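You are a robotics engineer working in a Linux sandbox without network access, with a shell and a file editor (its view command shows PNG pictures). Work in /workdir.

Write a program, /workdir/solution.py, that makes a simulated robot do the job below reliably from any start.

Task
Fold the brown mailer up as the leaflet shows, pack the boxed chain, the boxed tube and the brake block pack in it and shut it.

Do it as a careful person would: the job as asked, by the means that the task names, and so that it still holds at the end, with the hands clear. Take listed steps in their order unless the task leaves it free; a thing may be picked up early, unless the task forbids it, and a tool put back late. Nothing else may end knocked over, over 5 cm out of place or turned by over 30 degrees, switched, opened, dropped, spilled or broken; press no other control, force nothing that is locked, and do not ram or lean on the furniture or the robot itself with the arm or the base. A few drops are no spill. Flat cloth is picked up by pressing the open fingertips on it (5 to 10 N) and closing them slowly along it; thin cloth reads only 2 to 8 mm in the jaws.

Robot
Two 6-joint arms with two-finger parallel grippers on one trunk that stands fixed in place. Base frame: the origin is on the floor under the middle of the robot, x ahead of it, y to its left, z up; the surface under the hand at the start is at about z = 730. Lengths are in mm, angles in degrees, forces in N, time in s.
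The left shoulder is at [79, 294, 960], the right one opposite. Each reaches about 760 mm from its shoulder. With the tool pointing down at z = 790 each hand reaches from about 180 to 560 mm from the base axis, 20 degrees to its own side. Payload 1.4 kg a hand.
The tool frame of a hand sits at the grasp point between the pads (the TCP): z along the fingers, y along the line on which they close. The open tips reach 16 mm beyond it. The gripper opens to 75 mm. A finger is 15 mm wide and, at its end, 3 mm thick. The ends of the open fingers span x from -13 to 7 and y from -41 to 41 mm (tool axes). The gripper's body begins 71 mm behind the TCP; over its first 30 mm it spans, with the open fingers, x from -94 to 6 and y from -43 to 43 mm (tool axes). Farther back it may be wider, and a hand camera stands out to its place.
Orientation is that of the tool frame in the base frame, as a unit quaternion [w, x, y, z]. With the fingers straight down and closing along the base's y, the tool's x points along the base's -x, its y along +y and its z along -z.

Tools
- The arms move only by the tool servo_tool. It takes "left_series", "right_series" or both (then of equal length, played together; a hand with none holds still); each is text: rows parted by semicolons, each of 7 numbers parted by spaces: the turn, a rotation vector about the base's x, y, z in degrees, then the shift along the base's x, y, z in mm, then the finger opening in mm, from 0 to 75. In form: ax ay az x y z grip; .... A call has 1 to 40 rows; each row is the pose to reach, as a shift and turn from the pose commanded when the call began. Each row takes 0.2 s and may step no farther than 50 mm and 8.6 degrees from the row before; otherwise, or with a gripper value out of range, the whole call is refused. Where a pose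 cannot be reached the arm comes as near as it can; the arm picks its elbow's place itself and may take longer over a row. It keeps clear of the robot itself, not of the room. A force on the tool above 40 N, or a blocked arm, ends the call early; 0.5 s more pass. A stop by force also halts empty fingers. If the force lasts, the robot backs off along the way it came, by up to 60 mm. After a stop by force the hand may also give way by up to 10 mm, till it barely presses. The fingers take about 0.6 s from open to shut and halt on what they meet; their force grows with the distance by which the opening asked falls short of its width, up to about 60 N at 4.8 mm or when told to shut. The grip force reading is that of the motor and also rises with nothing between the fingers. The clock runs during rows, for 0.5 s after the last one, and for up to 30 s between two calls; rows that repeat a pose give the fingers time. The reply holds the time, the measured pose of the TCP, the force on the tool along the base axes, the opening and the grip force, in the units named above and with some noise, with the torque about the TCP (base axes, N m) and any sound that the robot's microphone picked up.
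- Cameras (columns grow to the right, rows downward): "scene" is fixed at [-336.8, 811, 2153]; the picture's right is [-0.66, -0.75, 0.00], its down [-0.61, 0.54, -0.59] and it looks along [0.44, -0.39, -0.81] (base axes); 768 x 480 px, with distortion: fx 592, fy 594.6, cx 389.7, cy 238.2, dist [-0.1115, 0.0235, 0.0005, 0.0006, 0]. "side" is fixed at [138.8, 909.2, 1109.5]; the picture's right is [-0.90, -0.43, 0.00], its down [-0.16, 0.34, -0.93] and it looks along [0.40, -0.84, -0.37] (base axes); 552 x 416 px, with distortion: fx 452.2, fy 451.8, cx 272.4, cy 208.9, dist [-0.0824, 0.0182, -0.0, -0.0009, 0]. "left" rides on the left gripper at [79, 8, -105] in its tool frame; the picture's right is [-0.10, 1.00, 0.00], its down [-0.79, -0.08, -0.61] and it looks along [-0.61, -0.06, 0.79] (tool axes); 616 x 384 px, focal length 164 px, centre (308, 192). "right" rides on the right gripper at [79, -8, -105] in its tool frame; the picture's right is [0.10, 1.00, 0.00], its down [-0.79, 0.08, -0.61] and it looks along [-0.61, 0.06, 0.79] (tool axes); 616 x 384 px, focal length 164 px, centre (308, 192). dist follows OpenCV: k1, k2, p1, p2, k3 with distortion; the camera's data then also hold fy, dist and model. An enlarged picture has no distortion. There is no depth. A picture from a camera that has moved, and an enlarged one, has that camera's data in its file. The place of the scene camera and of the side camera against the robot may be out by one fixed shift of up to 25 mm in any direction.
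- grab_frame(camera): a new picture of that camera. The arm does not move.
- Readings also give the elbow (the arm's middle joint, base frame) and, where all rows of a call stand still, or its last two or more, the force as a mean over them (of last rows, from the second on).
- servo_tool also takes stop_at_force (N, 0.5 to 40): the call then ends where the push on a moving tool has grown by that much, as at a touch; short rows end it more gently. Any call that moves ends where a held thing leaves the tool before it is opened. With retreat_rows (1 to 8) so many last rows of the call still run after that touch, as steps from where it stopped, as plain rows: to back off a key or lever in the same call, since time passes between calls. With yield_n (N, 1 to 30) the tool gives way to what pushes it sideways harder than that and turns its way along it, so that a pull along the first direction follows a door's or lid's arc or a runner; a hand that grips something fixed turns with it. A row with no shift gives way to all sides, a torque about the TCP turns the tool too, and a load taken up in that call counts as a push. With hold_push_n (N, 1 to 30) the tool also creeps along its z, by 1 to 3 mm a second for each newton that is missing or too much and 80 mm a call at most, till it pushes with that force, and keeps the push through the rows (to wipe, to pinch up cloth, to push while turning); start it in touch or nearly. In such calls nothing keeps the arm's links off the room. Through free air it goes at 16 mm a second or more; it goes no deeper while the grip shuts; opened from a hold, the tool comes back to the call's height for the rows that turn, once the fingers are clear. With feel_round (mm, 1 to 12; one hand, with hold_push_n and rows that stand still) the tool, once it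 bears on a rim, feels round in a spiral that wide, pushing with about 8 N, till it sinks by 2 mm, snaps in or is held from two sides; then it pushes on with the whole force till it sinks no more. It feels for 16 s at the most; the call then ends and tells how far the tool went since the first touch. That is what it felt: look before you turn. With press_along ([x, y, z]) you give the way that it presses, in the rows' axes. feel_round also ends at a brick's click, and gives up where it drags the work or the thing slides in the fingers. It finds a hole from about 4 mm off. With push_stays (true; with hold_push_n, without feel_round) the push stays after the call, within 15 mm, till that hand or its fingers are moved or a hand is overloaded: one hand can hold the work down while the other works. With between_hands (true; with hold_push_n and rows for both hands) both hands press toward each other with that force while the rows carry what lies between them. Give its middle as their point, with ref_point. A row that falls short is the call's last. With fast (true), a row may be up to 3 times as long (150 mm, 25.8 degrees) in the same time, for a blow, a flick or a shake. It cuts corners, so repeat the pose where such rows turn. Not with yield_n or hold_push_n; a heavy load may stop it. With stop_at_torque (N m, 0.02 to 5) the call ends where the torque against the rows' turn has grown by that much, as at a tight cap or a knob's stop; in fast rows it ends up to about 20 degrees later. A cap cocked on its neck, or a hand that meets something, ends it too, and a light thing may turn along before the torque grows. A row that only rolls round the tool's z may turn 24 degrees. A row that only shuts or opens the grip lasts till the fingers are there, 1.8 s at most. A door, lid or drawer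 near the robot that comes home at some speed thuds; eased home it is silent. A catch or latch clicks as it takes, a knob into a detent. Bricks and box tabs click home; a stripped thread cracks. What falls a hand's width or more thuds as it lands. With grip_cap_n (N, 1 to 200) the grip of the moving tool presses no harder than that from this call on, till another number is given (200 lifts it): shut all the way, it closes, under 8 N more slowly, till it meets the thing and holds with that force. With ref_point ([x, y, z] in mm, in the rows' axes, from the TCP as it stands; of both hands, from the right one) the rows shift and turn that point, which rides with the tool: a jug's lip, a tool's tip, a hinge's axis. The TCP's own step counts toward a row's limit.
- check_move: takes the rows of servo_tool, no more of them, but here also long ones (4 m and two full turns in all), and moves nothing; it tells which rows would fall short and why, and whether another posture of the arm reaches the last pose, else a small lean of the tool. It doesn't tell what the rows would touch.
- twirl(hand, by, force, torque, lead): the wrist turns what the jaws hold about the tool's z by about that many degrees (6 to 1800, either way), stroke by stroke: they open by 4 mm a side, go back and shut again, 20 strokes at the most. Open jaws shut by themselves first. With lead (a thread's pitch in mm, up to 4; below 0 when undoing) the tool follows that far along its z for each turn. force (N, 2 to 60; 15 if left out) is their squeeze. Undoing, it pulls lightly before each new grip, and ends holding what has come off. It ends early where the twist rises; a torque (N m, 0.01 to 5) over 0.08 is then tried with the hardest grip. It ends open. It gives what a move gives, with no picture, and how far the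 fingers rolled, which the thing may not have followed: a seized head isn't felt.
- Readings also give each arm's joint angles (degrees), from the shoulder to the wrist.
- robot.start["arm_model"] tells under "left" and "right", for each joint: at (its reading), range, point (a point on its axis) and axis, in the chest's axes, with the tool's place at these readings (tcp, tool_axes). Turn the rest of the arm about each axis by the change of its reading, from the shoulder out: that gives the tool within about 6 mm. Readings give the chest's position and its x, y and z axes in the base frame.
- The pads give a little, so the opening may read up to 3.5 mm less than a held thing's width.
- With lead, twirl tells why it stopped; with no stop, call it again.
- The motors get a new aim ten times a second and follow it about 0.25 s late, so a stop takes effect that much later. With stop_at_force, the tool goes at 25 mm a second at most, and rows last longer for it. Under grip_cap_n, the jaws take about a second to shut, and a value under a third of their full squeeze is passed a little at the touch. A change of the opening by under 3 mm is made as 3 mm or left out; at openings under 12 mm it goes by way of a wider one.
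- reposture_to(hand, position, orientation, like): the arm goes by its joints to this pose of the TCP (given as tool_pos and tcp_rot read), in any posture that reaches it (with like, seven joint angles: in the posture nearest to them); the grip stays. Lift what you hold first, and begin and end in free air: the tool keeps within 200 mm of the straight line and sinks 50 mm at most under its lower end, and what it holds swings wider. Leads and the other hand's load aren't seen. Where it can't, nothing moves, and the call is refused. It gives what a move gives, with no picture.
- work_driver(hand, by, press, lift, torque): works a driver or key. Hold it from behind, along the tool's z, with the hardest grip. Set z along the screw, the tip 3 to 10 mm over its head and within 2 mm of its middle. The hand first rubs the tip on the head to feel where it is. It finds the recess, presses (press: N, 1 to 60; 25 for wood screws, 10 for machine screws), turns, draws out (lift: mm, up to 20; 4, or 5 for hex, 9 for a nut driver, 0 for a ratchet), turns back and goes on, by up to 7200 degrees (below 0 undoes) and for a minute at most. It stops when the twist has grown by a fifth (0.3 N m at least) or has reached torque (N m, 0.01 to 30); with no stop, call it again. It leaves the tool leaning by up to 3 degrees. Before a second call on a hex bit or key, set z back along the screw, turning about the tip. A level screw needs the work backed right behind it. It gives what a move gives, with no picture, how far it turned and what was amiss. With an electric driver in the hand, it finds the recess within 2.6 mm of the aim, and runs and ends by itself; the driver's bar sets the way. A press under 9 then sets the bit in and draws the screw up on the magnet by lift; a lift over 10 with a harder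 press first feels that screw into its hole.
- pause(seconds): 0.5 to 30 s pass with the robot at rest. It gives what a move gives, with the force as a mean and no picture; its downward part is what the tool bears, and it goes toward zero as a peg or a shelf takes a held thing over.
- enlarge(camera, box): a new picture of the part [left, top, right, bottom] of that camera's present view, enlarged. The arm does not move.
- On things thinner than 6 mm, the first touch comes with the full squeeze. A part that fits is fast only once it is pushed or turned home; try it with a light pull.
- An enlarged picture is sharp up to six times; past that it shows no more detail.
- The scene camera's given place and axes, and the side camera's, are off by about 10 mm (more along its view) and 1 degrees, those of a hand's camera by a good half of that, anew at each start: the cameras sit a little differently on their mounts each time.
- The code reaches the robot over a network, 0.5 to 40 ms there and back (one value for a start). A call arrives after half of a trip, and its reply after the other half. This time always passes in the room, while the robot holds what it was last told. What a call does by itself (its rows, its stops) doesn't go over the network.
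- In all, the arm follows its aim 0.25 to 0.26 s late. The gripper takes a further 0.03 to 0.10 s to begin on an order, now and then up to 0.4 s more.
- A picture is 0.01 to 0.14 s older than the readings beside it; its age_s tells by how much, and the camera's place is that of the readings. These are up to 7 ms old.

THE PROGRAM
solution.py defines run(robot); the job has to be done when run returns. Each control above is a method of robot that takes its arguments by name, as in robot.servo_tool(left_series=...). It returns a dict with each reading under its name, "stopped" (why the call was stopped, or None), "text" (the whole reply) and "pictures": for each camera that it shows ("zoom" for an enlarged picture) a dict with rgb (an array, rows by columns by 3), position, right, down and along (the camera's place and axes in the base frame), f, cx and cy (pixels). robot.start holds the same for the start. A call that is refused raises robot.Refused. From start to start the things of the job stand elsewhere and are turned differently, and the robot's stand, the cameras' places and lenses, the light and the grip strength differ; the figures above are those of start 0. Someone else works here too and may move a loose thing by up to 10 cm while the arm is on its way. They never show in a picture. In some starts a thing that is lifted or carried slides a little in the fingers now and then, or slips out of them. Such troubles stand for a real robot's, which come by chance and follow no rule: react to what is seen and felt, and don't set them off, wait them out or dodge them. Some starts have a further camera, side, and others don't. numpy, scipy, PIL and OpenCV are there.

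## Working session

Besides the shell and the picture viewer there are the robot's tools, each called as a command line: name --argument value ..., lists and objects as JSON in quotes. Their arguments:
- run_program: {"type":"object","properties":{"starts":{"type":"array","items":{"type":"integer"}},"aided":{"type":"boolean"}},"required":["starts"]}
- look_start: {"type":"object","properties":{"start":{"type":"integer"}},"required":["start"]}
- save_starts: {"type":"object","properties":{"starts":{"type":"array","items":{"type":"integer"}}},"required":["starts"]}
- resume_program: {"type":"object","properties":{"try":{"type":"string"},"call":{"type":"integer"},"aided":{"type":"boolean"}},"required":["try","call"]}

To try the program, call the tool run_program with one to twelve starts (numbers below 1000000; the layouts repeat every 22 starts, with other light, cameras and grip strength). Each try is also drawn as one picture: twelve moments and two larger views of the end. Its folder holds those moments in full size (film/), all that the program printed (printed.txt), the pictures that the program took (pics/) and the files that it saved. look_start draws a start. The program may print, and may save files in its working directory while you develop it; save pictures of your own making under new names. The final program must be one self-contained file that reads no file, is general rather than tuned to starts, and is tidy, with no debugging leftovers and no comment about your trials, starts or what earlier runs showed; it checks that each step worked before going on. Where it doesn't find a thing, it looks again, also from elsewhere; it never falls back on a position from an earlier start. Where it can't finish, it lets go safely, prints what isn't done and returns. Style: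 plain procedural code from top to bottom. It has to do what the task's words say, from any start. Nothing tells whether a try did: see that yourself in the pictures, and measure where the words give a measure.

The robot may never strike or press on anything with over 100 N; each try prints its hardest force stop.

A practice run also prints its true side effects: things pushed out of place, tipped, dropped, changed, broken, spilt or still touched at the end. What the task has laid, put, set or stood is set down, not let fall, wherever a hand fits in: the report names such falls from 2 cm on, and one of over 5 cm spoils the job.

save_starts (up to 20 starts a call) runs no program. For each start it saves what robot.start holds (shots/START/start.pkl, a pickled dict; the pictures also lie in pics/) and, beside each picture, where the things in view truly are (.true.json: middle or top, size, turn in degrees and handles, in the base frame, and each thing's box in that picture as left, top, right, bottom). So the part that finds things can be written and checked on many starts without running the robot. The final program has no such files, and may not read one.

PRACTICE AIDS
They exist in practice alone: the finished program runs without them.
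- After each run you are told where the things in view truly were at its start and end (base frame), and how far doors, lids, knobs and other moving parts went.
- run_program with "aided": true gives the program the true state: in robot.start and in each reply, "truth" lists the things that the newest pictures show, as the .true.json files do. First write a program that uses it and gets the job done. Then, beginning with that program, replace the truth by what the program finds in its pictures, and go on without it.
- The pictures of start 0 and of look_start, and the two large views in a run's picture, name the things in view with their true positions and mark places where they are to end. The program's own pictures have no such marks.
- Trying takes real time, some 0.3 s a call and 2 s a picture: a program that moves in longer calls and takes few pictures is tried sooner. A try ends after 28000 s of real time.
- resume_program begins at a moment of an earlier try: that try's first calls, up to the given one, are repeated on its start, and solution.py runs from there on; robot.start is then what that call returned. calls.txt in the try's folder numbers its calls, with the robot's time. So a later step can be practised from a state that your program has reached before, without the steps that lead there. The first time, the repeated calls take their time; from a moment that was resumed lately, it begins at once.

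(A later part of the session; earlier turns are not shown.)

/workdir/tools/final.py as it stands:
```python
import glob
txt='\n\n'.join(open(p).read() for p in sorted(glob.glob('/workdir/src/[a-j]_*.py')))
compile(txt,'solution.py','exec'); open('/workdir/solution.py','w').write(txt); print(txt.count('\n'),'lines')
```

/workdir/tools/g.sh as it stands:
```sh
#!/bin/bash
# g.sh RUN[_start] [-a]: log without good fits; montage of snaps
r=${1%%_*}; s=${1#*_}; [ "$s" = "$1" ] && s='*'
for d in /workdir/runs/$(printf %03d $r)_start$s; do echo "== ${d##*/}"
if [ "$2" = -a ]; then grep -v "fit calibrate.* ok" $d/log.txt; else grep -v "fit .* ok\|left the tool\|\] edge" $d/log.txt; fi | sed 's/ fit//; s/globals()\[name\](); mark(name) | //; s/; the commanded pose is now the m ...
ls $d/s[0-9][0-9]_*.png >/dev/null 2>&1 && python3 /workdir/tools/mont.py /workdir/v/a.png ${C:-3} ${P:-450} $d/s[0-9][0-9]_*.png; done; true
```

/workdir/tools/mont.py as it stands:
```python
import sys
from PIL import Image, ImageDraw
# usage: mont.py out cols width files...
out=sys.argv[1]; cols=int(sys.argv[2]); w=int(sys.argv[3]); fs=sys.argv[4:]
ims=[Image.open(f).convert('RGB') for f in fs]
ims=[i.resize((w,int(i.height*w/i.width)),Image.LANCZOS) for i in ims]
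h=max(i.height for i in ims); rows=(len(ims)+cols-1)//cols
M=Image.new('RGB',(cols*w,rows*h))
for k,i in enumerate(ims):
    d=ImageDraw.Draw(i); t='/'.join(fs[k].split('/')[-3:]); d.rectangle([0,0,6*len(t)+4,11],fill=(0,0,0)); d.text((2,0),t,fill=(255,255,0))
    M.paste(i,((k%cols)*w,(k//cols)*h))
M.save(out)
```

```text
truly, at the start (base frame, mm): brown mailer middle [405.0, 189.0, 731.0], turned -97.0 degrees; boxed chain middle [573.0, -139.0, 749.0], turned 71.0 degrees; brown mailer inside top [409.0, 189.0, 733.0], turned -97.0 degrees; boxed tube middle [495.0, -112.0, 755.0], turned 68.0 degrees; brake block pack middle [644.0, -165.0, 748.0], turned 70.0 degrees; brown mailer front wall middle [316.0, 200.0, 731.0], turned to 0.0 degrees (shut 90.0, open 0.0); brown mailer right front ear middle [303.0, 79.0, 731.0], turned to -0.0 degrees (shut 90.0, open 0.0); brown mailer right outer wall middle [390.0, 61.0, 731.0], turned to -0.0 degrees (shut 90.0, open 0.0); brown mailer back wall middle [494.0, 178.0, 731.0], turned to -0.0 degrees (shut 90.0, open 0.0); brown mailer right wall top middle [386.0, 27.0, 731.0], turned to 0.0 degrees (shut 90.0, open 0.0); brown mailer left front ear middle [332.0, 320.0, 731.0], turned to -0.0 degrees (shut 90.0, open 0.0); brown mailer left outer wall middle [420.0, 317.0, 731.0], turned to -0.0 degrees (shut 90.0, open 0.0); brown mailer right back ear middle [478.0, 58.0, 731.0], turned to 0.0 degrees (shut 90.0, open 0.0); brown mailer right inner wall middle [382.0, -6.0, 731.0], turned to 0.0 degrees (shut 90.0, open 0.0); brown mailer left wall top middle [424.0, 351.0, 731.0], turned to 0.0 degrees (shut 90.0, open 0.0); brown mailer left back ear middle [507.0, 299.0, 731.0], turned to 0.0 degrees (shut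 90.0, open 0.0)
truly, at the end (base frame, mm): brown mailer middle [438.0, 143.0, 731.0], turned -121.0 degrees; boxed chain middle [438.0, 145.0, 743.0], turned -31.0 degrees; brown mailer inside top [441.0, 141.0, 733.0], turned -121.0 degrees; boxed tube middle [407.0, 97.0, 749.0], turned -31.0 degrees; brake block pack middle [471.0, 193.0, 742.0], turned -32.0 degrees; brown mailer left front ear middle [459.0, 241.0, 761.0], turned to 89.5 degrees (shut 90.0, open 0.0); brown mailer left wall top middle [488.0, 224.0, 793.0], turned to 81.8 degrees (shut 90.0, open 0.0); brown mailer front wall middle [387.0, 174.0, 762.0], turned to 89.2 degrees (shut 90.0, open 0.0); brown mailer tuck flap middle [390.0, 172.0, 761.0], turned to 88.5 degrees (shut 90.0, open 0.0); brown mailer left lid wing middle [483.0, 216.0, 768.0], turned to 92.1 degrees (shut 90.0, open 0.0); brown mailer left outer wall middle [489.0, 227.0, 762.0], turned to 89.6 degrees (shut 90.0, open 0.0); brown mailer left inner wall middle [486.0, 221.0, 763.0], turned to 97.4 degrees (shut 90.0, open 0.0); brown mailer lid middle [438.0, 143.0, 790.0], turned to 91.1 degrees (shut 90.0, open 0.0); brown mailer left back ear middle [515.0, 207.0, 760.0], turned to 89.5 degrees (shut 90.0, open 0.0); brown mailer right front ear middle [360.0, 79.0, 761.0], turned to 89.5 degrees (shut 90.0, open 0.0); brown mailer right wall top middle [388.0, 62.0, 793.0], turned to 80.2 degrees (shut 90.0, open 0.0)
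truly, parts that move: brown mailer front wall turns from 90 (shut) to 0 (open) degrees: 0 at the start, 0 to 133.5 on the way, 89.2 at the end; brown mailer right front ear turns from 90 (shut) to 0 (open) degrees: -0 at the start, -0.4 to 153.4 on the way, 89.5 at the end; brown mailer right outer wall turns from 90 (shut) to 0 (open) degrees: -0 at the start, -0 to 90.4 on the way, 89.6 at the end; brown mailer back wall turns from 90 (shut) to 0 (open) degrees: -0 at the start, -0.1 to 91.3 on the way, 91.2 at the end; brown mailer right wall top turns from 90 (shut) to 0 (open) degrees: 0 at the start, 0 to 95.7 on the way, 80.2 at the end; brown mailer left front ear turns from 90 (shut) to 0 (open) degrees: -0 at the start, -0.5 to 146.5 on the way, 89.5 at the end; brown mailer left outer wall turns from 90 (shut) to 0 (open) degrees: -0 at the start, -0 to 90.4 on the way, 89.6 at the end; brown mailer right back ear turns from 90 (shut) to 0 (open) degrees: 0 at the start, 0 to 155.7 on the way, 89.5 at the end

start 120: the program ran to its end; ended at 1347 s after 623 calls; force stops 0; side effects: none; picture: runs/112_start120/film.png
truly, at the start (base frame, mm): brown mailer middle [368.0, 15.0, 731.0], turned -74.0 degrees; boxed chain middle [553.0, -303.0, 749.0], turned 97.0 degrees; brown mailer inside top [372.0, 16.0, 733.0], turned -74.0 degrees; boxed tube middle [471.0, -312.0, 755.0], turned 94.0 degrees; brake block pack middle [628.0, -295.0, 748.0], turned 96.0 degrees; brown mailer front wall middle [282.0, -9.0, 731.0], turned to 0.0 degrees (shut 90.0, open 0.0); brown mailer left front ear middle [250.0, 108.0, 731.0], turned to -0.0 degrees (shut 90.0, open 0.0); brown mailer left outer wall middle [333.0, 140.0,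 731.0], turned to -0.0 degrees (shut 90.0, open 0.0); brown mailer right front ear middle [316.0, -125.0, 731.0], turned to -0.0 degrees (shut 90.0, open 0.0); brown mailer left wall top middle [324.0, 172.0, 731.0], turned to 0.0 degrees (shut 90.0, open 0.0); bicycle spares board middle [551.0, -303.0, 734.0], turned 96.0 degrees; brown mailer right inner wall middle [421.0, -173.0, 731.0], turned to 0.0 degrees (shut 90.0, open 0.0); brown mailer back wall middle [454.0, 40.0, 731.0], turned to -0.0 degrees (shut 90.0, open 0.0); brown mailer right outer wall middle [403.0, -109.0, 731.0], turned to -0.0 degrees (shut 90.0, open 0.0); brown mailer left inner wall middle [315.0, 204.0, 731.0], turned to 0.0 degrees (shut 90.0, open 0.0); brown mailer left back ear middle [420.0, 156.0, 731.0], turned to 0.0 degrees (shut 90.0, open 0.0)
truly, at the end (base frame, mm): brown mailer middle [430.0, 138.0, 731.0], turned -116.0 degrees; boxed chain middle [433.0, 140.0, 743.0], turned 157.0 degrees; brown mailer inside top [433.0, 137.0, 733.0], turned -116.0 degrees; boxed tube middle [458.0, 192.0, 749.0], turned -25.0 degrees; brake block pack middle [415.0, 98.0, 742.0], turned 156.0 degrees; brown mailer left front ear middle [442.0, 239.0, 761.0], turned to 89.5 degrees (shut 90.0, open 0.0); brown mailer left wall top middle [472.0, 224.0, 793.0], turned to 81.5 degrees (shut 90.0, open 0.0); brown mailer left outer wall middle [473.0, 227.0, 762.0], turned to 89.6 degrees (shut 90.0, open 0.0); brown mailer left lid wing middle [468.0, 217.0, 768.0], turned to 89.0 degrees (shut 90.0, open 0.0); brown mailer left inner wall middle [470.0, 221.0, 764.0], turned to 97.7 degrees (shut 90.0, open 0.0); brown mailer front wall middle [376.0, 165.0, 762.0], turned to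 89.2 degrees (shut 90.0, open 0.0); brown mailer tuck flap middle [379.0, 163.0, 761.0], turned to 88.5 degrees (shut 90.0, open 0.0); brown mailer left back ear middle [500.0, 210.0, 760.0], turned to 89.5 degrees (shut 90.0, open 0.0); brown mailer lid middle [430.0, 138.0, 790.0], turned to 91.1 degrees (shut 90.0, open 0.0); bicycle spares board middle [551.0, -303.0, 734.0], turned 96.0 degrees; brown mailer right front ear middle [358.0, 68.0, 761.0], turned to 89.5 degrees (shut 90.0, open 0.0)
truly, parts that move: brown mailer front wall turns from 90 (shut) to 0 (open) degrees: 0 at the start, 0 to 127 on the way, 89.2 at the end; brown mailer left front ear turns from 90 (shut) to 0 (open) degrees: -0 at the start, -0.2 to 150.2 on the way, 89.5 at the end; brown mailer left outer wall turns from 90 (shut) to 0 (open) degrees: -0 at the start, -0 to 90.4 on the way, 89.6 at the end; brown mailer right front ear turns from 90 (shut) to 0 (open) degrees: -0 at the start, -0.5 to 151 on the way, 89.5 at the end; brown mailer left wall top turns from 90 (shut) to 0 (open) degrees: 0 at the start, 0 to 99.5 on the way, 81.5 at the end; brown mailer right inner wall turns from 90 (shut) to 0 (open) degrees: 0 at the start, 0 to 99.2 on the way, 95.5 at the end; brown mailer back wall turns from 90 (shut) to 0 (open) degrees: -0 at the start, -0.1 to 91.6 on the way, 91.2 at the end; brown mailer right outer wall turns from 90 (shut) to 0 (open) degrees: -0 at the start, -0 to 90.1 on the way, 89.6 at the end

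start 123: the program ran to its end; ended at 1011 s after 448 calls; force stops 1, the hardest at 43 N; side effects: none; picture: runs/112_start123/film.png
truly, at the start (base frame, mm): brown mailer middle [467.0, 256.0, 731.0], turned -61.0 degrees; boxed chain middle [573.0, -206.0, 749.0], turned 99.0 degrees; brown mailer inside top [470.0, 258.0, 733.0], turned -61.0 degrees; boxed tube middle [491.0, -217.0, 755.0], turned 96.0 degrees; brake block pack middle [648.0, -195.0, 748.0], turned 98.0 degrees; brown mailer front wall middle [389.0, 212.0, 731.0], turned to 0.0 degrees (shut 90.0, open 0.0); brown mailer right front ear middle [449.0, 107.0, 731.0], turned to -0.0 degrees (shut 90.0, open 0.0); brown mailer left front ear middle [331.0, 319.0, 731.0], turned to -0.0 degrees (shut 90.0, open 0.0); brown mailer right outer wall middle [529.0, 143.0, 731.0], turned to -0.0 degrees (shut 90.0, open 0.0); brown mailer right wall top middle [546.0, 113.0, 731.0], turned to 0.0 degrees (shut 90.0, open 0.0); brown mailer left outer wall middle [404.0, 368.0, 731.0], turned to -0.0 degrees (shut 90.0, open 0.0); brown mailer right inner wall middle [562.0, 84.0, 731.0], turned to 0.0 degrees (shut 90.0, open 0.0); brown mailer back wall middle [545.0, 299.0, 731.0], turned to -0.0 degrees (shut 90.0, open 0.0); brown mailer left wall top middle [388.0, 398.0, 731.0], turned to 0.0 degrees (shut 90.0, open 0.0); brown mailer right back ear middle [603.0, 193.0, 731.0], turned to 0.0 degrees (shut 90.0, open 0.0); brown mailer left inner wall middle [372.0, 427.0, 731.0], turned to 0.0 degrees (shut 90.0, open 0.0)
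truly, at the end (base frame, mm): brown mailer middle [426.0, 153.0, 731.0], turned -123.0 degrees; boxed chain middle [428.0, 156.0, 743.0], turned -33.0 degrees; brown mailer inside top [430.0, 151.0, 733.0], turned -123.0 degrees; boxed tube middle [399.0, 108.0, 749.0], turned -33.0 degrees; brake block pack middle [462.0, 202.0, 742.0], turned -34.0 degrees; brown mailer left front ear middle [450.0, 251.0, 761.0], turned to 89.5 degrees (shut 90.0, open 0.0); brown mailer left wall top middle [478.0, 233.0, 793.0], turned to 82.4 degrees (shut 90.0, open 0.0); brown mailer front wall middle [376.0, 186.0, 762.0], turned to 89.2 degrees (shut 90.0, open 0.0); brown mailer tuck flap middle [379.0, 184.0, 761.0], turned to 88.5 degrees (shut 90.0, open 0.0); brown mailer left lid wing middle [474.0, 227.0, 768.0], turned to 89.2 degrees (shut 90.0, open 0.0); brown mailer left outer wall middle [480.0, 236.0, 762.0], turned to 89.6 degrees (shut 90.0, open 0.0); brown mailer left inner wall middle [476.0, 230.0, 763.0], turned to 96.8 degrees (shut 90.0, open 0.0); brown mailer lid middle [427.0, 153.0, 790.0], turned to 91.1 degrees (shut 90.0, open 0.0); brown mailer left back ear middle [505.0, 216.0, 760.0], turned to 89.5 degrees (shut 90.0, open 0.0); brown mailer right front ear middle [347.0, 92.0, 761.0], turned to 89.5 degrees (shut 90.0, open 0.0); brown mailer right wall top middle [375.0, 74.0, 793.0], turned to 80.2 degrees (shut 90.0, open 0.0)
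truly, parts that move: brown mailer front wall turns from 90 (shut) to 0 (open) degrees: 0 at the start, 0 to 131.8 on the way, 89.2 at the end; brown mailer right front ear turns from 90 (shut) to 0 (open) degrees: -0 at the start, -0.1 to 149.6 on the way, 89.5 at the end; brown mailer left front ear turns from 90 (shut) to 0 (open) degrees: -0 at the start, -0.1 to 148.3 on the way, 89.5 at the end; brown mailer right outer wall turns from 90 (shut) to 0 (open) degrees: -0 at the start, -0 to 90.4 on the way, 89.6 at the end; brown mailer right wall top turns from 90 (shut) to 0 (open) degrees: 0 at the start, 0 to 98.6 on the way, 80.2 at the end; brown mailer left outer wall turns from 90 (shut) to 0 (open) degrees: -0 at the start, -0 to 90.4 on the way, 89.6 at the end; brown mailer right inner wall turns from 90 (shut) to 0 (open) degrees: 0 at the start, 0 to 110.9 on the way, 99 at the end; brown mailer back wall turns from 90 (shut) to 0 (open) degrees: -0 at the start, -0.1 to 91.3 on the way, 91.2 at the end

start 132: the program ran to its end; ended at 1157 s after 527 calls; force stops 1, the hardest at 40 N; side effects: none; picture: runs/112_start132/film.png
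truly, at the start (base frame, mm): brown mailer middle [407.0, 270.0, 731.0], turned -61.0 degrees; boxed chain middle [454.0, -181.0, 749.0], turned -156.0 degrees; brown mailer inside top [410.0, 272.0, 733.0], turned -61.0 degrees; boxed tube middle [486.0, -257.0, 755.0], turned -159.0 degrees; brake block pack middle [424.0, -111.0, 748.0], turned -157.0 degrees; bicycle spares board middle [455.0, -183.0, 734.0], turned -157.0 degrees; brown mailer front wall middle [329.0, 226.0, 731.0], turned to 0.0 degrees (shut 90.0, open 0.0); brown mailer right front ear middle [389.0, 121.0, 731.0], turned to -0.0 degrees (shut 90.0, open 0.0); brown mailer left front ear middle [271.0, 333.0, 731.0], turned to -0.0 degrees (shut 90.0, open 0.0); brown mailer right inner wall middle [502.0, 98.0, 731.0], turned to 0.0 degrees (shut 90.0, open 0.0); brown mailer right outer wall middle [470.0, 157.0, 731.0], turned to -0.0 degrees (shut 90.0, open 0.0); brown mailer right wall top middle [486.0, 127.0, 731.0], turned to 0.0 degrees (shut 90.0, open 0.0); brown mailer left outer wall middle [344.0, 382.0, 731.0], turned to -0.0 degrees (shut 90.0, open 0.0); brown mailer left wall top middle [328.0, 412.0, 731.0], turned to 0.0 degrees (shut 90.0, open 0.0); brown mailer back wall middle [485.0, 313.0, 731.0], turned to -0.0 degrees (shut 90.0, open 0.0); brown mailer right back ear middle [543.0, 207.0, 731.0], turned to 0.0 degrees (shut 90.0, open 0.0)
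truly, at the end (base frame, mm): brown mailer middle [424.0, 148.0, 731.0], turned -114.0 degrees; boxed chain middle [423.0, 153.0, 743.0], turned 157.0 degrees; brown mailer inside top [428.0, 147.0, 733.0], turned -114.0 degrees; boxed tube middle [400.0, 99.0, 749.0], turned 156.0 degrees; brake block pack middle [448.0, 203.0, 742.0], turned 157.0 degrees; brown mailer left front ear middle [433.0, 249.0, 761.0], turned to 89.5 degrees (shut 90.0, open 0.0); brown mailer left wall top middle [463.0, 235.0, 793.0], turned to 80.6 degrees (shut 90.0, open 0.0); brown mailer left outer wall middle [465.0, 238.0, 762.0], turned to 89.6 degrees (shut 90.0, open 0.0); brown mailer left lid wing middle [460.0, 228.0, 768.0], turned to 89.0 degrees (shut 90.0, open 0.0); brown mailer left inner wall middle [462.0, 232.0, 764.0], turned to 98.6 degrees (shut 90.0, open 0.0); brown mailer front wall middle [370.0, 173.0, 762.0], turned to 89.2 degrees (shut 90.0, open 0.0); brown mailer tuck flap middle [373.0, 172.0, 761.0], turned to 88.5 degrees (shut 90.0, open 0.0); brown mailer left back ear middle [493.0, 222.0, 760.0], turned to 89.5 degrees (shut 90.0, open 0.0); brown mailer lid middle [424.0, 148.0, 790.0], turned to 91.1 degrees (shut 90.0, open 0.0); bicycle spares board middle [455.0, -183.0, 734.0], turned -157.0 degrees; brown mailer back wall middle [477.0, 124.0, 762.0], turned to 91.2 degrees (shut 90.0, open 0.0)
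truly, parts that move: brown mailer front wall turns from 90 (shut) to 0 (open) degrees: 0 at the start, 0 to 132.1 on the way, 89.2 at the end; brown mailer right front ear turns from 90 (shut) to 0 (open) degrees: -0 at the start, -0.4 to 149.3 on the way, 89.5 at the end; brown mailer left front ear turns from 90 (shut) to 0 (open) degrees: -0 at the start, -0.6 to 147 on the way, 89.5 at the end; brown mailer right inner wall turns from 90 (shut) to 0 (open) degrees: 0 at the start, 0 to 110.3 on the way, 97.9 at the end; brown mailer right outer wall turns from 90 (shut) to 0 (open) degrees: -0 at the start, -0 to 90.4 on the way, 89.6 at the end; brown mailer right wall top turns from 90 (shut) to 0 (open) degrees: 0 at the start, 0 to 99.6 on the way, 81.3 at the end; brown mailer left outer wall turns from 90 (shut) to 0 (open) degrees: -0 at the start, -0 to 90.4 on the way, 89.6 at the end; brown mailer left wall top turns from 90 (shut) to 0 (open) degrees: 0 at the start, 0 to 99.3 on the way, 80.6 at the end
```

```bash
cd /workdir && W=150 tools/g.sh 112 | grep -v MARK | head -90
```

```text
== 112_start111
[285 613s] NOTE heard click, click
[306 648s] NOTE heard click, click
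[320 672s] spot chain at645,-155,739 err-9,-6,0,-1
[320 672s] spot tube at510,-563,739 SIDE err-76,-459,6,-10
[320 672s] spot pack at703,-197,739 err-15,-6,0,-2
[322 676s] spot chain at648,-157,739 err-6,-8,0,-0
[337 700s] spot chain in-2,7 err-1,-1,0,-1 true-2,6
[339 706s] spot tube at579,-155,739 err-7,-51,0,-21
[341 709s] spot tube at583,-111,739 err-3,-7,0,-1
[343 711s] spot tube at581,-107,739 err-5,-3,0,1
[358 733s] spot chain in-3,7 err-3,-2,0,-1 true-2,7
[358 733s] spot tube in55,5 err0,0,0,0 true55,1
[360 738s] spot pack at710,-196,739 err-8,-5,0,-0
[375 763s] spot chain in-2,7 err0,-1,0,-0 true-1,6
[375 763s] spot tube in55,5 err2,0,0,-0 true55,1
[375 763s] spot pack in-58,11 err2,1,0,-1 true-57,8
[498 1112s] END M431,148,-113 BW=91 FW=89 LBE=90 LFE=90 LIW=98 LLW=89 LOW=90 LWT=82 LID=91 RFE=90 TF=88
[498 1112s] real time 1862
== 112_start112
[265 560s] STOPPED wrap_side>keep stopped in row 1 (left hand): the force on the tool passed its limit at 48 N (the readings are from after the stop)
[272 569s] NOTE heard click, click
[293 604s] STOPPED seat_tabs>keep stopped in row 7 (left hand): the force on the tool passed its limit at 42 N (the readings are from after the stop)
[293 604s] NOTE heard click, click
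[307 626s] spot chain at517,-116,739 err-5,-3,0,-0
[307 626s] spot tube FAILED
[307 626s] spot pack at447,-145,739 err-5,-3,0,-0
[309 627s] spot tube FAILED
[311 630s] spot tube at592,-83,739 err-6,-2,0,1
[313 633s] spot chain at516,-116,739 err-6,-3,0,1
[328 655s] spot chain in5,7 err-2,-1,0,-1 true4,3
[330 660s] spot tube at594,-85,739 err-4,-4,0,0
[345 682s] spot chain in6,12 err4,-1,0,-1 true4,3
[345 682s] spot tube in-53,8 err-1,-1,0,0 true-53,5
[347 686s] spot pack at448,-148,739 err-4,-6,0,-1
[362 708s] spot chain in1,10 err1,-1,0,1 true-1,3
[362 708s] spot tube in-52,7 err-2,0,0,1 true-53,3
[362 708s] spot pack in58,7 err-5,-2,0,1 true57,7
[497 1091s] END M429,155,-121 FW=89 LBE=90 LFE=90 LIW=90 LLW=89 LOW=90 LWT=90 LID=91 RFE=90 RWT=82 TF=88
[497 1091s] real time 1851
== 112_start113
[292 633s] NOTE heard click, click
[314 669s] NOTE heard click, click
[339 708s] spot chain at427,-352,739 err-17,-4,0,-0
[339 708s] spot tube at347,-376,739 err-19,-5,0,-1
[339 708s] spot pack at498,-331,739 err-19,-5,0,0
[341 710s] spot chain at424,-352,739 err-20,-4,0,-1
[356 733s] spot chain in0,5 err-12,1,0,-1 true0,4
[358 737s] spot tube at344,-375,739 err-22,-4,0,-1
[373 759s] spot chain in0,5 err-12,0,0,-1 true0,4
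[373 759s] spot tube in58,5 err-9,1,0,0 true58,1
[375 764s] spot pack at497,-331,739 err-20,-5,0,-1
[390 786s] spot chain in0,7 err-8,1,0,-1 true0,4
[390 786s] spot tube in59,7 err-6,1,0,-1 true58,1
[390 786s] spot pack in-55,9 err-9,0,0,-2 true-55,7
[513 1132s] END M448,148,-113 FW=89 LBE=90 LFE=90 LIW=98 LLW=89 LOW=90 LWT=82 LID=91 RFE=90 TF=88
[513 1132s] real time 1919
== 112_start114
[312 656s] NOTE heard click, click
[329 686s] NOTE heard click, click
[354 726s] spot chain at507,-167,739 err-16,-13,0,-1
[354 726s] spot tube at590,-107,739 err11,-12,0,-84
[354 726s] spot pack at453,-222,739 err-17,-13,0,-1
[356 729s] spot chain at508,-165,739 err-15,-11,0,-1
[371 751s] spot chain in-1,5 err-9,-5,0,-1 true-1,4
[373 755s] spot tube at576,-109,739 err-3,-14,0,-1
[388 780s] spot chain in-1,5 err-9,-5,0,-0 true-1,4
[388 780s] spot tube in56,5 err-6,-6,0,-1 true54,2
[390 784s] spot pack at455,-222,739 err-15,-12,0,-1
[405 806s] spot chain in-1,6 err-8,-6,0,-1 true-1,4
[405 806s] spot tube in54,-1 err-11,-8,0,-2 true54,2
[405 806s] spot pack in-57,11 err-5,-3,0,-2 true-56,6
[528 1157s] END M435,159,-114 BW=91 FW=89 LBE=90 LFE=90 LIW=98 LLW=89 LOW=90 LWT=81 LID=91 RFE=90 TF=88
[528 1157s] real time 1924
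== 112_start115
[320 633s] NOTE heard click, click
[354 685s] NOTE heard click, click
[367 706s] spot chain at613,-153,739 err10,-2,0,-1
[367 706s] spot tube at688,-174,739 err6,-3,0,-2
[367 706s] spot pack at541,-136,739 err12,-4,0,-1
[369 710s] spot chain at616,-152,739 err13,-1,0,0
[384 733s] spot chain in4,7 err15,1,0,0 true4,5
[386 738s] spot tube at695,-172,739 err13,-1,0,0
[401 761s] spot chain in5,8 err13,2,0,1 true5,5
[401 761s] spot tube in-52,7 err17,5,0,0 true-51,-1
[403 765s] spot pack at542,-134,739 err13,-2,0,0
[418 786s] spot chain in4,6 err10,2,0,1 true4,6
[418 786s] spot tube in-52,6 err16,5,0,1 true-52,-1
[418 786s] spot pack in58,6 err12,3,0,2 true58,5
[541 1133s] END M412,151,-119 FW=89 LBE=90 LFE=90 LIW=99 LLW=90 LOW=90 LWT=80 LID=91 RFE=90 RWT=81 TF=88
```

```bash
cd /workdir && python3 tools/final.py && cp solution.py old/final_113.py && wc solution.py && awk 'length>120' solution.py | wc -l && python3 -m pyflakes solution.py 2>/dev/null; grep -n "truth\|open(\|imwrite\|pickle\|start [0-9]" solution.py | head -20; W=150 tools/g.sh 112 | grep "==\|PRINT\|STOPPED\|FAIL" | tail -70
```

```text
2028 lines
 2028 12363 90300 solution.py
0
1985:def expect_lid_open():
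== 112_start111
== 112_start112
[265 560s] STOPPED wrap_side>keep stopped in row 1 (left hand): the force on the tool passed its limit at 48 N (the readings are from after the stop)
[293 604s] STOPPED seat_tabs>keep stopped in row 7 (left hand): the force on the tool passed its limit at 42 N (the readings are from after the stop)
[307 626s] spot tube FAILED
[309 627s] spot tube FAILED
== 112_start113
== 112_start114
== 112_start115
== 112_start116
[326 684s] spot tube FAILED
[328 686s] spot tube FAILED
[330 688s] spot tube FAILED
== 112_start117
[55 91s] STOPPED press>keep stopped in row 3 (left hand): the force on the tool passed its limit at 40 N (the readings are from after the stop)
[55 91s] PRINT setback: stopped in row 3 (left hand): the force on the tool passed its limit at 40 N (the readings are from after the stop)
[69 116s] STOPPED press>keep stopped in row 3 (left hand): the force on the tool passed its limit at 40 N (the readings are from after the stop)
[69 116s] PRINT setback: stopped in row 3 (left hand): the force on the tool passed its limit at 40 N (the readings are from after the stop)
== 112_start118
== 112_start119
[70 124s] STOPPED wait>keep stopped (left hand): the force on the tool passed its limit at 40 N (the readings are from after the stop)
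[371 787s] STOPPED seat_tabs>keep stopped in row 7 (left hand): the force on the tool passed its limit at 44 N (the readings are from after the stop)
== 112_start120
[396 797s] spot chain FAILED
== 112_start123
[279 603s] STOPPED seat_tabs>keep stopped in row 7 (left hand): the force on the tool passed its limit at 43 N (the readings are from after the stop)
== 112_start132
[304 654s] STOPPED wrap_side>keep stopped in row 1 (left hand): the force on the tool passed its limit at 40 N (the readings are from after the stop)
```

run_program --starts '[133,134,135,136,137,138,139,140,141,142,143,144]'

```text
start 133: the program ran to its end; ended at 1224 s after 543 calls; force stops 0; side effects: none; picture: runs/113_start133/film.png
truly, at the start (base frame, mm): brown mailer middle [434.0, 298.0, 731.0], turned -98.0 degrees; boxed chain middle [654.0, -149.0, 749.0], turned 57.0 degrees; brown mailer inside top [438.0, 298.0, 733.0], turned -98.0 degrees; boxed tube middle [586.0, -104.0, 755.0], turned 54.0 degrees; brake block pack middle [718.0, -191.0, 748.0], turned 56.0 degrees; brown mailer right front ear middle [330.0, 190.0, 731.0], turned to -0.0 degrees (shut 90.0, open 0.0); brown mailer front wall middle [346.0, 311.0, 731.0], turned to -0.0 degrees (shut 90.0, open 0.0); brown mailer right outer wall middle [417.0, 170.0, 731.0], turned to -0.0 degrees (shut 90.0, open 0.0); brown mailer right wall top middle [412.0, 137.0, 731.0], turned to 0.0 degrees (shut 90.0, open 0.0); brown mailer right inner wall middle [407.0, 104.0, 731.0], turned to 0.0 degrees (shut 90.0, open 0.0); brown mailer right back ear middle [505.0, 166.0, 731.0], turned to 0.0 degrees (shut 90.0, open 0.0); brown mailer back wall middle [523.0, 286.0, 731.0], turned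 to -0.0 degrees (shut 90.0, open 0.0); brown mailer left front ear middle [364.0, 430.0, 731.0], turned to -0.0 degrees (shut 90.0, open 0.0); brown mailer left outer wall middle [452.0, 426.0, 731.0], turned to -0.0 degrees (shut 90.0, open 0.0); brown mailer left wall top middle [457.0, 459.0, 731.0], turned to 0.0 degrees (shut 90.0, open 0.0); brown mailer right lid wing middle [596.0, 165.0, 731.0], turned to 0.0 degrees (shut 90.0, open 0.0)
truly, at the end (base frame, mm): brown mailer middle [432.0, 144.0, 731.0], turned -114.0 degrees; boxed chain middle [435.0, 146.0, 743.0], turned -22.0 degrees; brown mailer inside top [436.0, 142.0, 733.0], turned -114.0 degrees; boxed tube middle [411.0, 95.0, 749.0], turned -24.0 degrees; brake block pack middle [466.0, 198.0, 742.0], turned -26.0 degrees; brown mailer left front ear middle [440.0, 244.0, 761.0], turned to 89.5 degrees (shut 90.0, open 0.0); brown mailer left wall top middle [471.0, 231.0, 793.0], turned to 85.7 degrees (shut 90.0, open 0.0); brown mailer left outer wall middle [472.0, 234.0, 762.0], turned to 89.6 degrees (shut 90.0, open 0.0); brown mailer left lid wing middle [467.0, 222.0, 768.0], turned to 93.0 degrees (shut 90.0, open 0.0); brown mailer left inner wall middle [469.0, 228.0, 763.0], turned to 93.6 degrees (shut 90.0, open 0.0); brown mailer front wall middle [378.0, 168.0, 762.0], turned to 89.4 degrees (shut 90.0, open 0.0); brown mailer tuck flap middle [381.0, 166.0, 761.0], turned to 88.1 degrees (shut 90.0, open 0.0); brown mailer left back ear middle [500.0, 218.0, 760.0], turned to 89.5 degrees (shut 90.0, open 0.0); brown mailer lid middle [433.0, 144.0, 790.0], turned to 91.5 degrees (shut 90.0, open 0.0); brown mailer back wall middle [486.0, 120.0, 762.0], turned to 90.8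 degrees (shut 90.0, open 0.0); brown mailer right front ear middle [364.0, 70.0, 761.0], turned to 89.5 degrees (shut 90.0, open 0.0)
truly, parts that move: brown mailer right front ear turns from 90 (shut) to 0 (open) degrees: -0 at the start, -0.1 to 148.1 on the way, 89.5 at the end; brown mailer front wall turns from 90 (shut) to 0 (open) degrees: -0 at the start, -0 to 127.5 on the way, 89.4 at the end; brown mailer right outer wall turns from 90 (shut) to 0 (open) degrees: -0 at the start, -0 to 90.4 on the way, 89.6 at the end; brown mailer right wall top turns from 90 (shut) to 0 (open) degrees: 0 at the start, 0 to 98.3 on the way, 81.8 at the end; brown mailer right inner wall turns from 90 (shut) to 0 (open) degrees: 0 at the start, 0 to 105.2 on the way, 97.4 at the end; brown mailer right back ear turns from 90 (shut) to 0 (open) degrees: 0 at the start, 0 to 155.4 on the way, 89.5 at the end; brown mailer back wall turns from 90 (shut) to 0 (open) degrees: -0 at the start, -1.2 to 91.3 on the way, 90.8 at the end; brown mailer left front ear turns from 90 (shut) to 0 (open) degrees: -0 at the start, -0.3 to 150.4 on the way, 89.5 at the end

start 134: the program ran to its end; ended at 1119 s after 503 calls; force stops 0; side effects: none; picture: runs/113_start134/film.png
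truly, at the start (base frame, mm): brown mailer middle [410.0, 222.0, 731.0], turned -29.0 degrees; boxed chain middle [522.0, -113.0, 749.0], turned -67.0 degrees; brown mailer inside top [412.0, 226.0, 733.0], turned -29.0 degrees; boxed tube middle [598.0, -81.0, 755.0], turned -70.0 degrees; brake block pack middle [452.0, -142.0, 748.0], turned -67.0 degrees; brown mailer left outer wall middle [297.0, 284.0, 731.0], turned to -0.0 degrees (shut 90.0, open 0.0); brown mailer left front ear middle [261.0, 202.0, 731.0], turned to -0.0 degrees (shut 90.0, open 0.0); brown mailer left wall top middle [267.0, 300.0, 731.0], turned to 0.0 degrees (shut 90.0, open 0.0); brown mailer front wall middle [367.0, 144.0, 731.0], turned to 0.0 degrees (shut 90.0, open 0.0); brown mailer left inner wall middle [238.0, 316.0, 731.0], turned to 0.0 degrees (shut 90.0, open 0.0); brown mailer left back ear middle [346.0, 357.0, 731.0], turned to 0.0 degrees (shut 90.0, open 0.0); brown mailer back wall middle [453.0, 301.0, 731.0], turned to -0.0 degrees (shut 90.0, open 0.0); brown mailer right front ear middle [474.0, 87.0, 731.0], turned to -0.0 degrees (shut 90.0, open 0.0); brown mailer right outer wall middle [523.0, 160.0, 731.0], turned to -0.0 degrees (shut 90.0, open 0.0); brown mailer left lid wing middle [399.0, 431.0, 731.0], turned to 0.0 degrees (shut 90.0, open 0.0); brown mailer lid middle [495.0, 378.0, 731.0], turned to -0.0 degrees (shut 90.0, open 0.0)
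truly, at the end (base frame, mm): brown mailer middle [415.0, 168.0, 731.0], turned -124.0 degrees; boxed chain middle [417.0, 162.0, 743.0], turned 146.0 degrees; brown mailer inside top [418.0, 166.0, 733.0], turned -124.0 degrees; boxed tube middle [443.0, 214.0, 749.0], turned 146.0 degrees; brake block pack middle [385.0, 119.0, 742.0], turned 146.0 degrees; brown mailer left front ear middle [440.0, 266.0, 761.0], turned to 89.5 degrees (shut 90.0, open 0.0); brown mailer left wall top middle [468.0, 248.0, 793.0], turned to 80.5 degrees (shut 90.0, open 0.0); brown mailer front wall middle [365.0, 202.0, 762.0], turned to 89.2 degrees (shut 90.0, open 0.0); brown mailer tuck flap middle [368.0, 200.0, 761.0], turned to 88.5 degrees (shut 90.0, open 0.0); brown mailer left lid wing middle [463.0, 240.0, 768.0], turned to 91.7 degrees (shut 90.0, open 0.0); brown mailer left outer wall middle [470.0, 250.0, 762.0], turned to 89.6 degrees (shut 90.0, open 0.0); brown mailer left inner wall middle [466.0, 244.0, 764.0], turned to 98.8 degrees (shut 90.0, open 0.0); brown mailer lid middle [415.0, 168.0, 790.0], turned to 91.1 degrees (shut 90.0, open 0.0); brown mailer left back ear middle [494.0, 230.0, 760.0], turned to 89.5 degrees (shut 90.0, open 0.0); brown mailer right front ear middle [334.0, 108.0, 761.0], turned to 89.5 degrees (shut 90.0, open 0.0); brown mailer right wall top middle [362.0, 89.0, 793.0], turned to 81.4 degrees (shut 90.0, open 0.0)
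truly, parts that move: brown mailer left outer wall turns from 90 (shut) to 0 (open) degrees: -0 at the start, -0 to 90.4 on the way, 89.6 at the end; brown mailer left front ear turns from 90 (shut) to 0 (open) degrees: -0 at the start, -0.3 to 148 on the way, 89.5 at the end; brown mailer left wall top turns from 90 (shut) to 0 (open) degrees: 0 at the start, 0 to 99.5 on the way, 80.5 at the end; brown mailer front wall turns from 90 (shut) to 0 (open) degrees: 0 at the start, 0 to 131.7 on the way, 89.2 at the end; brown mailer left inner wall turns from 90 (shut) to 0 (open) degrees: 0 at the start, 0 to 107 on the way, 98.8 at the end; brown mailer left back ear turns from 90 (shut) to 0 (open) degrees: 0 at the start, 0 to 153.1 on the way, 89.5 at the end; brown mailer back wall turns from 90 (shut) to 0 (open) degrees: -0 at the start, -0.2 to 91.3 on the way, 91.2 at the end; brown mailer right front ear turns from 90 (shut) to 0 (open) degrees: -0 at the start, -0.2 to 150.9 on the way, 89.5 at the end
setback: the fingers missed the brake block pack

start 135: the program ran to its end; ended at 1200 s after 552 calls; force stops 0; side effects: none; picture: runs/113_start135/film.png
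truly, at the start (base frame, mm): brown mailer middle [404.0, -5.0, 731.0], turned -103.0 degrees; boxed chain middle [444.0, -348.0, 749.0], turned 108.0 degrees; brown mailer inside top [408.0, -6.0, 733.0], turned -103.0 degrees; boxed tube middle [366.0, -371.0, 755.0], turned 105.0 degrees; brake block pack middle [517.0, -326.0, 748.0], turned 107.0 degrees; brown mailer front wall middle [317.0, 15.0, 731.0], turned to 0.0 degrees (shut 90.0, open 0.0); brown mailer right front ear middle [290.0, -103.0, 731.0], turned to -0.0 degrees (shut 90.0, open 0.0); brown mailer right outer wall middle [374.0, -131.0, 731.0], turned to -0.0 degrees (shut 90.0, open 0.0); brown mailer left front ear middle [346.0, 133.0, 731.0], turned to -0.0 degrees (shut 90.0, open 0.0); brown mailer right wall top middle [366.0, -164.0, 731.0], turned to 0.0 degrees (shut 90.0, open 0.0); brown mailer right inner wall middle [359.0, -196.0, 731.0], turned to 0.0 degrees (shut 90.0, open 0.0); brown mailer left outer wall middle [434.0, 120.0, 731.0], turned to -0.0 degrees (shut 90.0, open 0.0); brown mailer back wall middle [491.0, -26.0, 731.0], turned to -0.0 degrees (shut 90.0, open 0.0); brown mailer right back ear middle [462.0, -144.0, 731.0], turned to 0.0 degrees (shut 90.0, open 0.0); brown mailer left wall top middle [441.0, 153.0, 731.0], turned to 0.0 degrees (shut 90.0, open 0.0); brown mailer left back ear middle [518.0, 92.0, 731.0], turned to 0.0 degrees (shut 90.0, open 0.0)
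truly, at the end (base frame, mm): brown mailer middle [443.0, 146.0, 731.0], turned -114.0 degrees; boxed chain middle [448.0, 151.0, 743.0], turned 155.0 degrees; brown mailer inside top [447.0, 144.0, 733.0], turned -114.0 degrees; boxed tube middle [424.0, 94.0, 749.0], turned 156.0 degrees; brake block pack middle [475.0, 199.0, 742.0], turned 155.0 degrees; bicycle spares board middle [443.0, -348.0, 734.0], turned 107.0 degrees; brown mailer left front ear middle [451.0, 246.0, 761.0], turned to 89.5 degrees (shut 90.0, open 0.0); brown mailer left wall top middle [482.0, 233.0, 793.0], turned to 81.7 degrees (shut 90.0, open 0.0); brown mailer left outer wall middle [483.0, 236.0, 762.0], turned to 89.6 degrees (shut 90.0, open 0.0); brown mailer left lid wing middle [479.0, 225.0, 768.0], turned to 89.0 degrees (shut 90.0, open 0.0); brown mailer left inner wall middle [480.0, 229.0, 763.0], turned to 97.5 degrees (shut 90.0, open 0.0); brown mailer front wall middle [389.0, 169.0, 762.0], turned to 89.2 degrees (shut 90.0, open 0.0); brown mailer tuck flap middle [392.0, 168.0, 761.0], turned to 88.5 degrees (shut 90.0, open 0.0); brown mailer left back ear middle [511.0, 220.0, 760.0], turned to 89.5 degrees (shut 90.0, open 0.0); brown mailer lid middle [443.0, 145.0, 790.0], turned to 91.1 degrees (shut 90.0, open 0.0); brown mailer back wall middle [497.0, 122.0, 762.0], turned to 91.2 degrees (shut 90.0, open 0.0)
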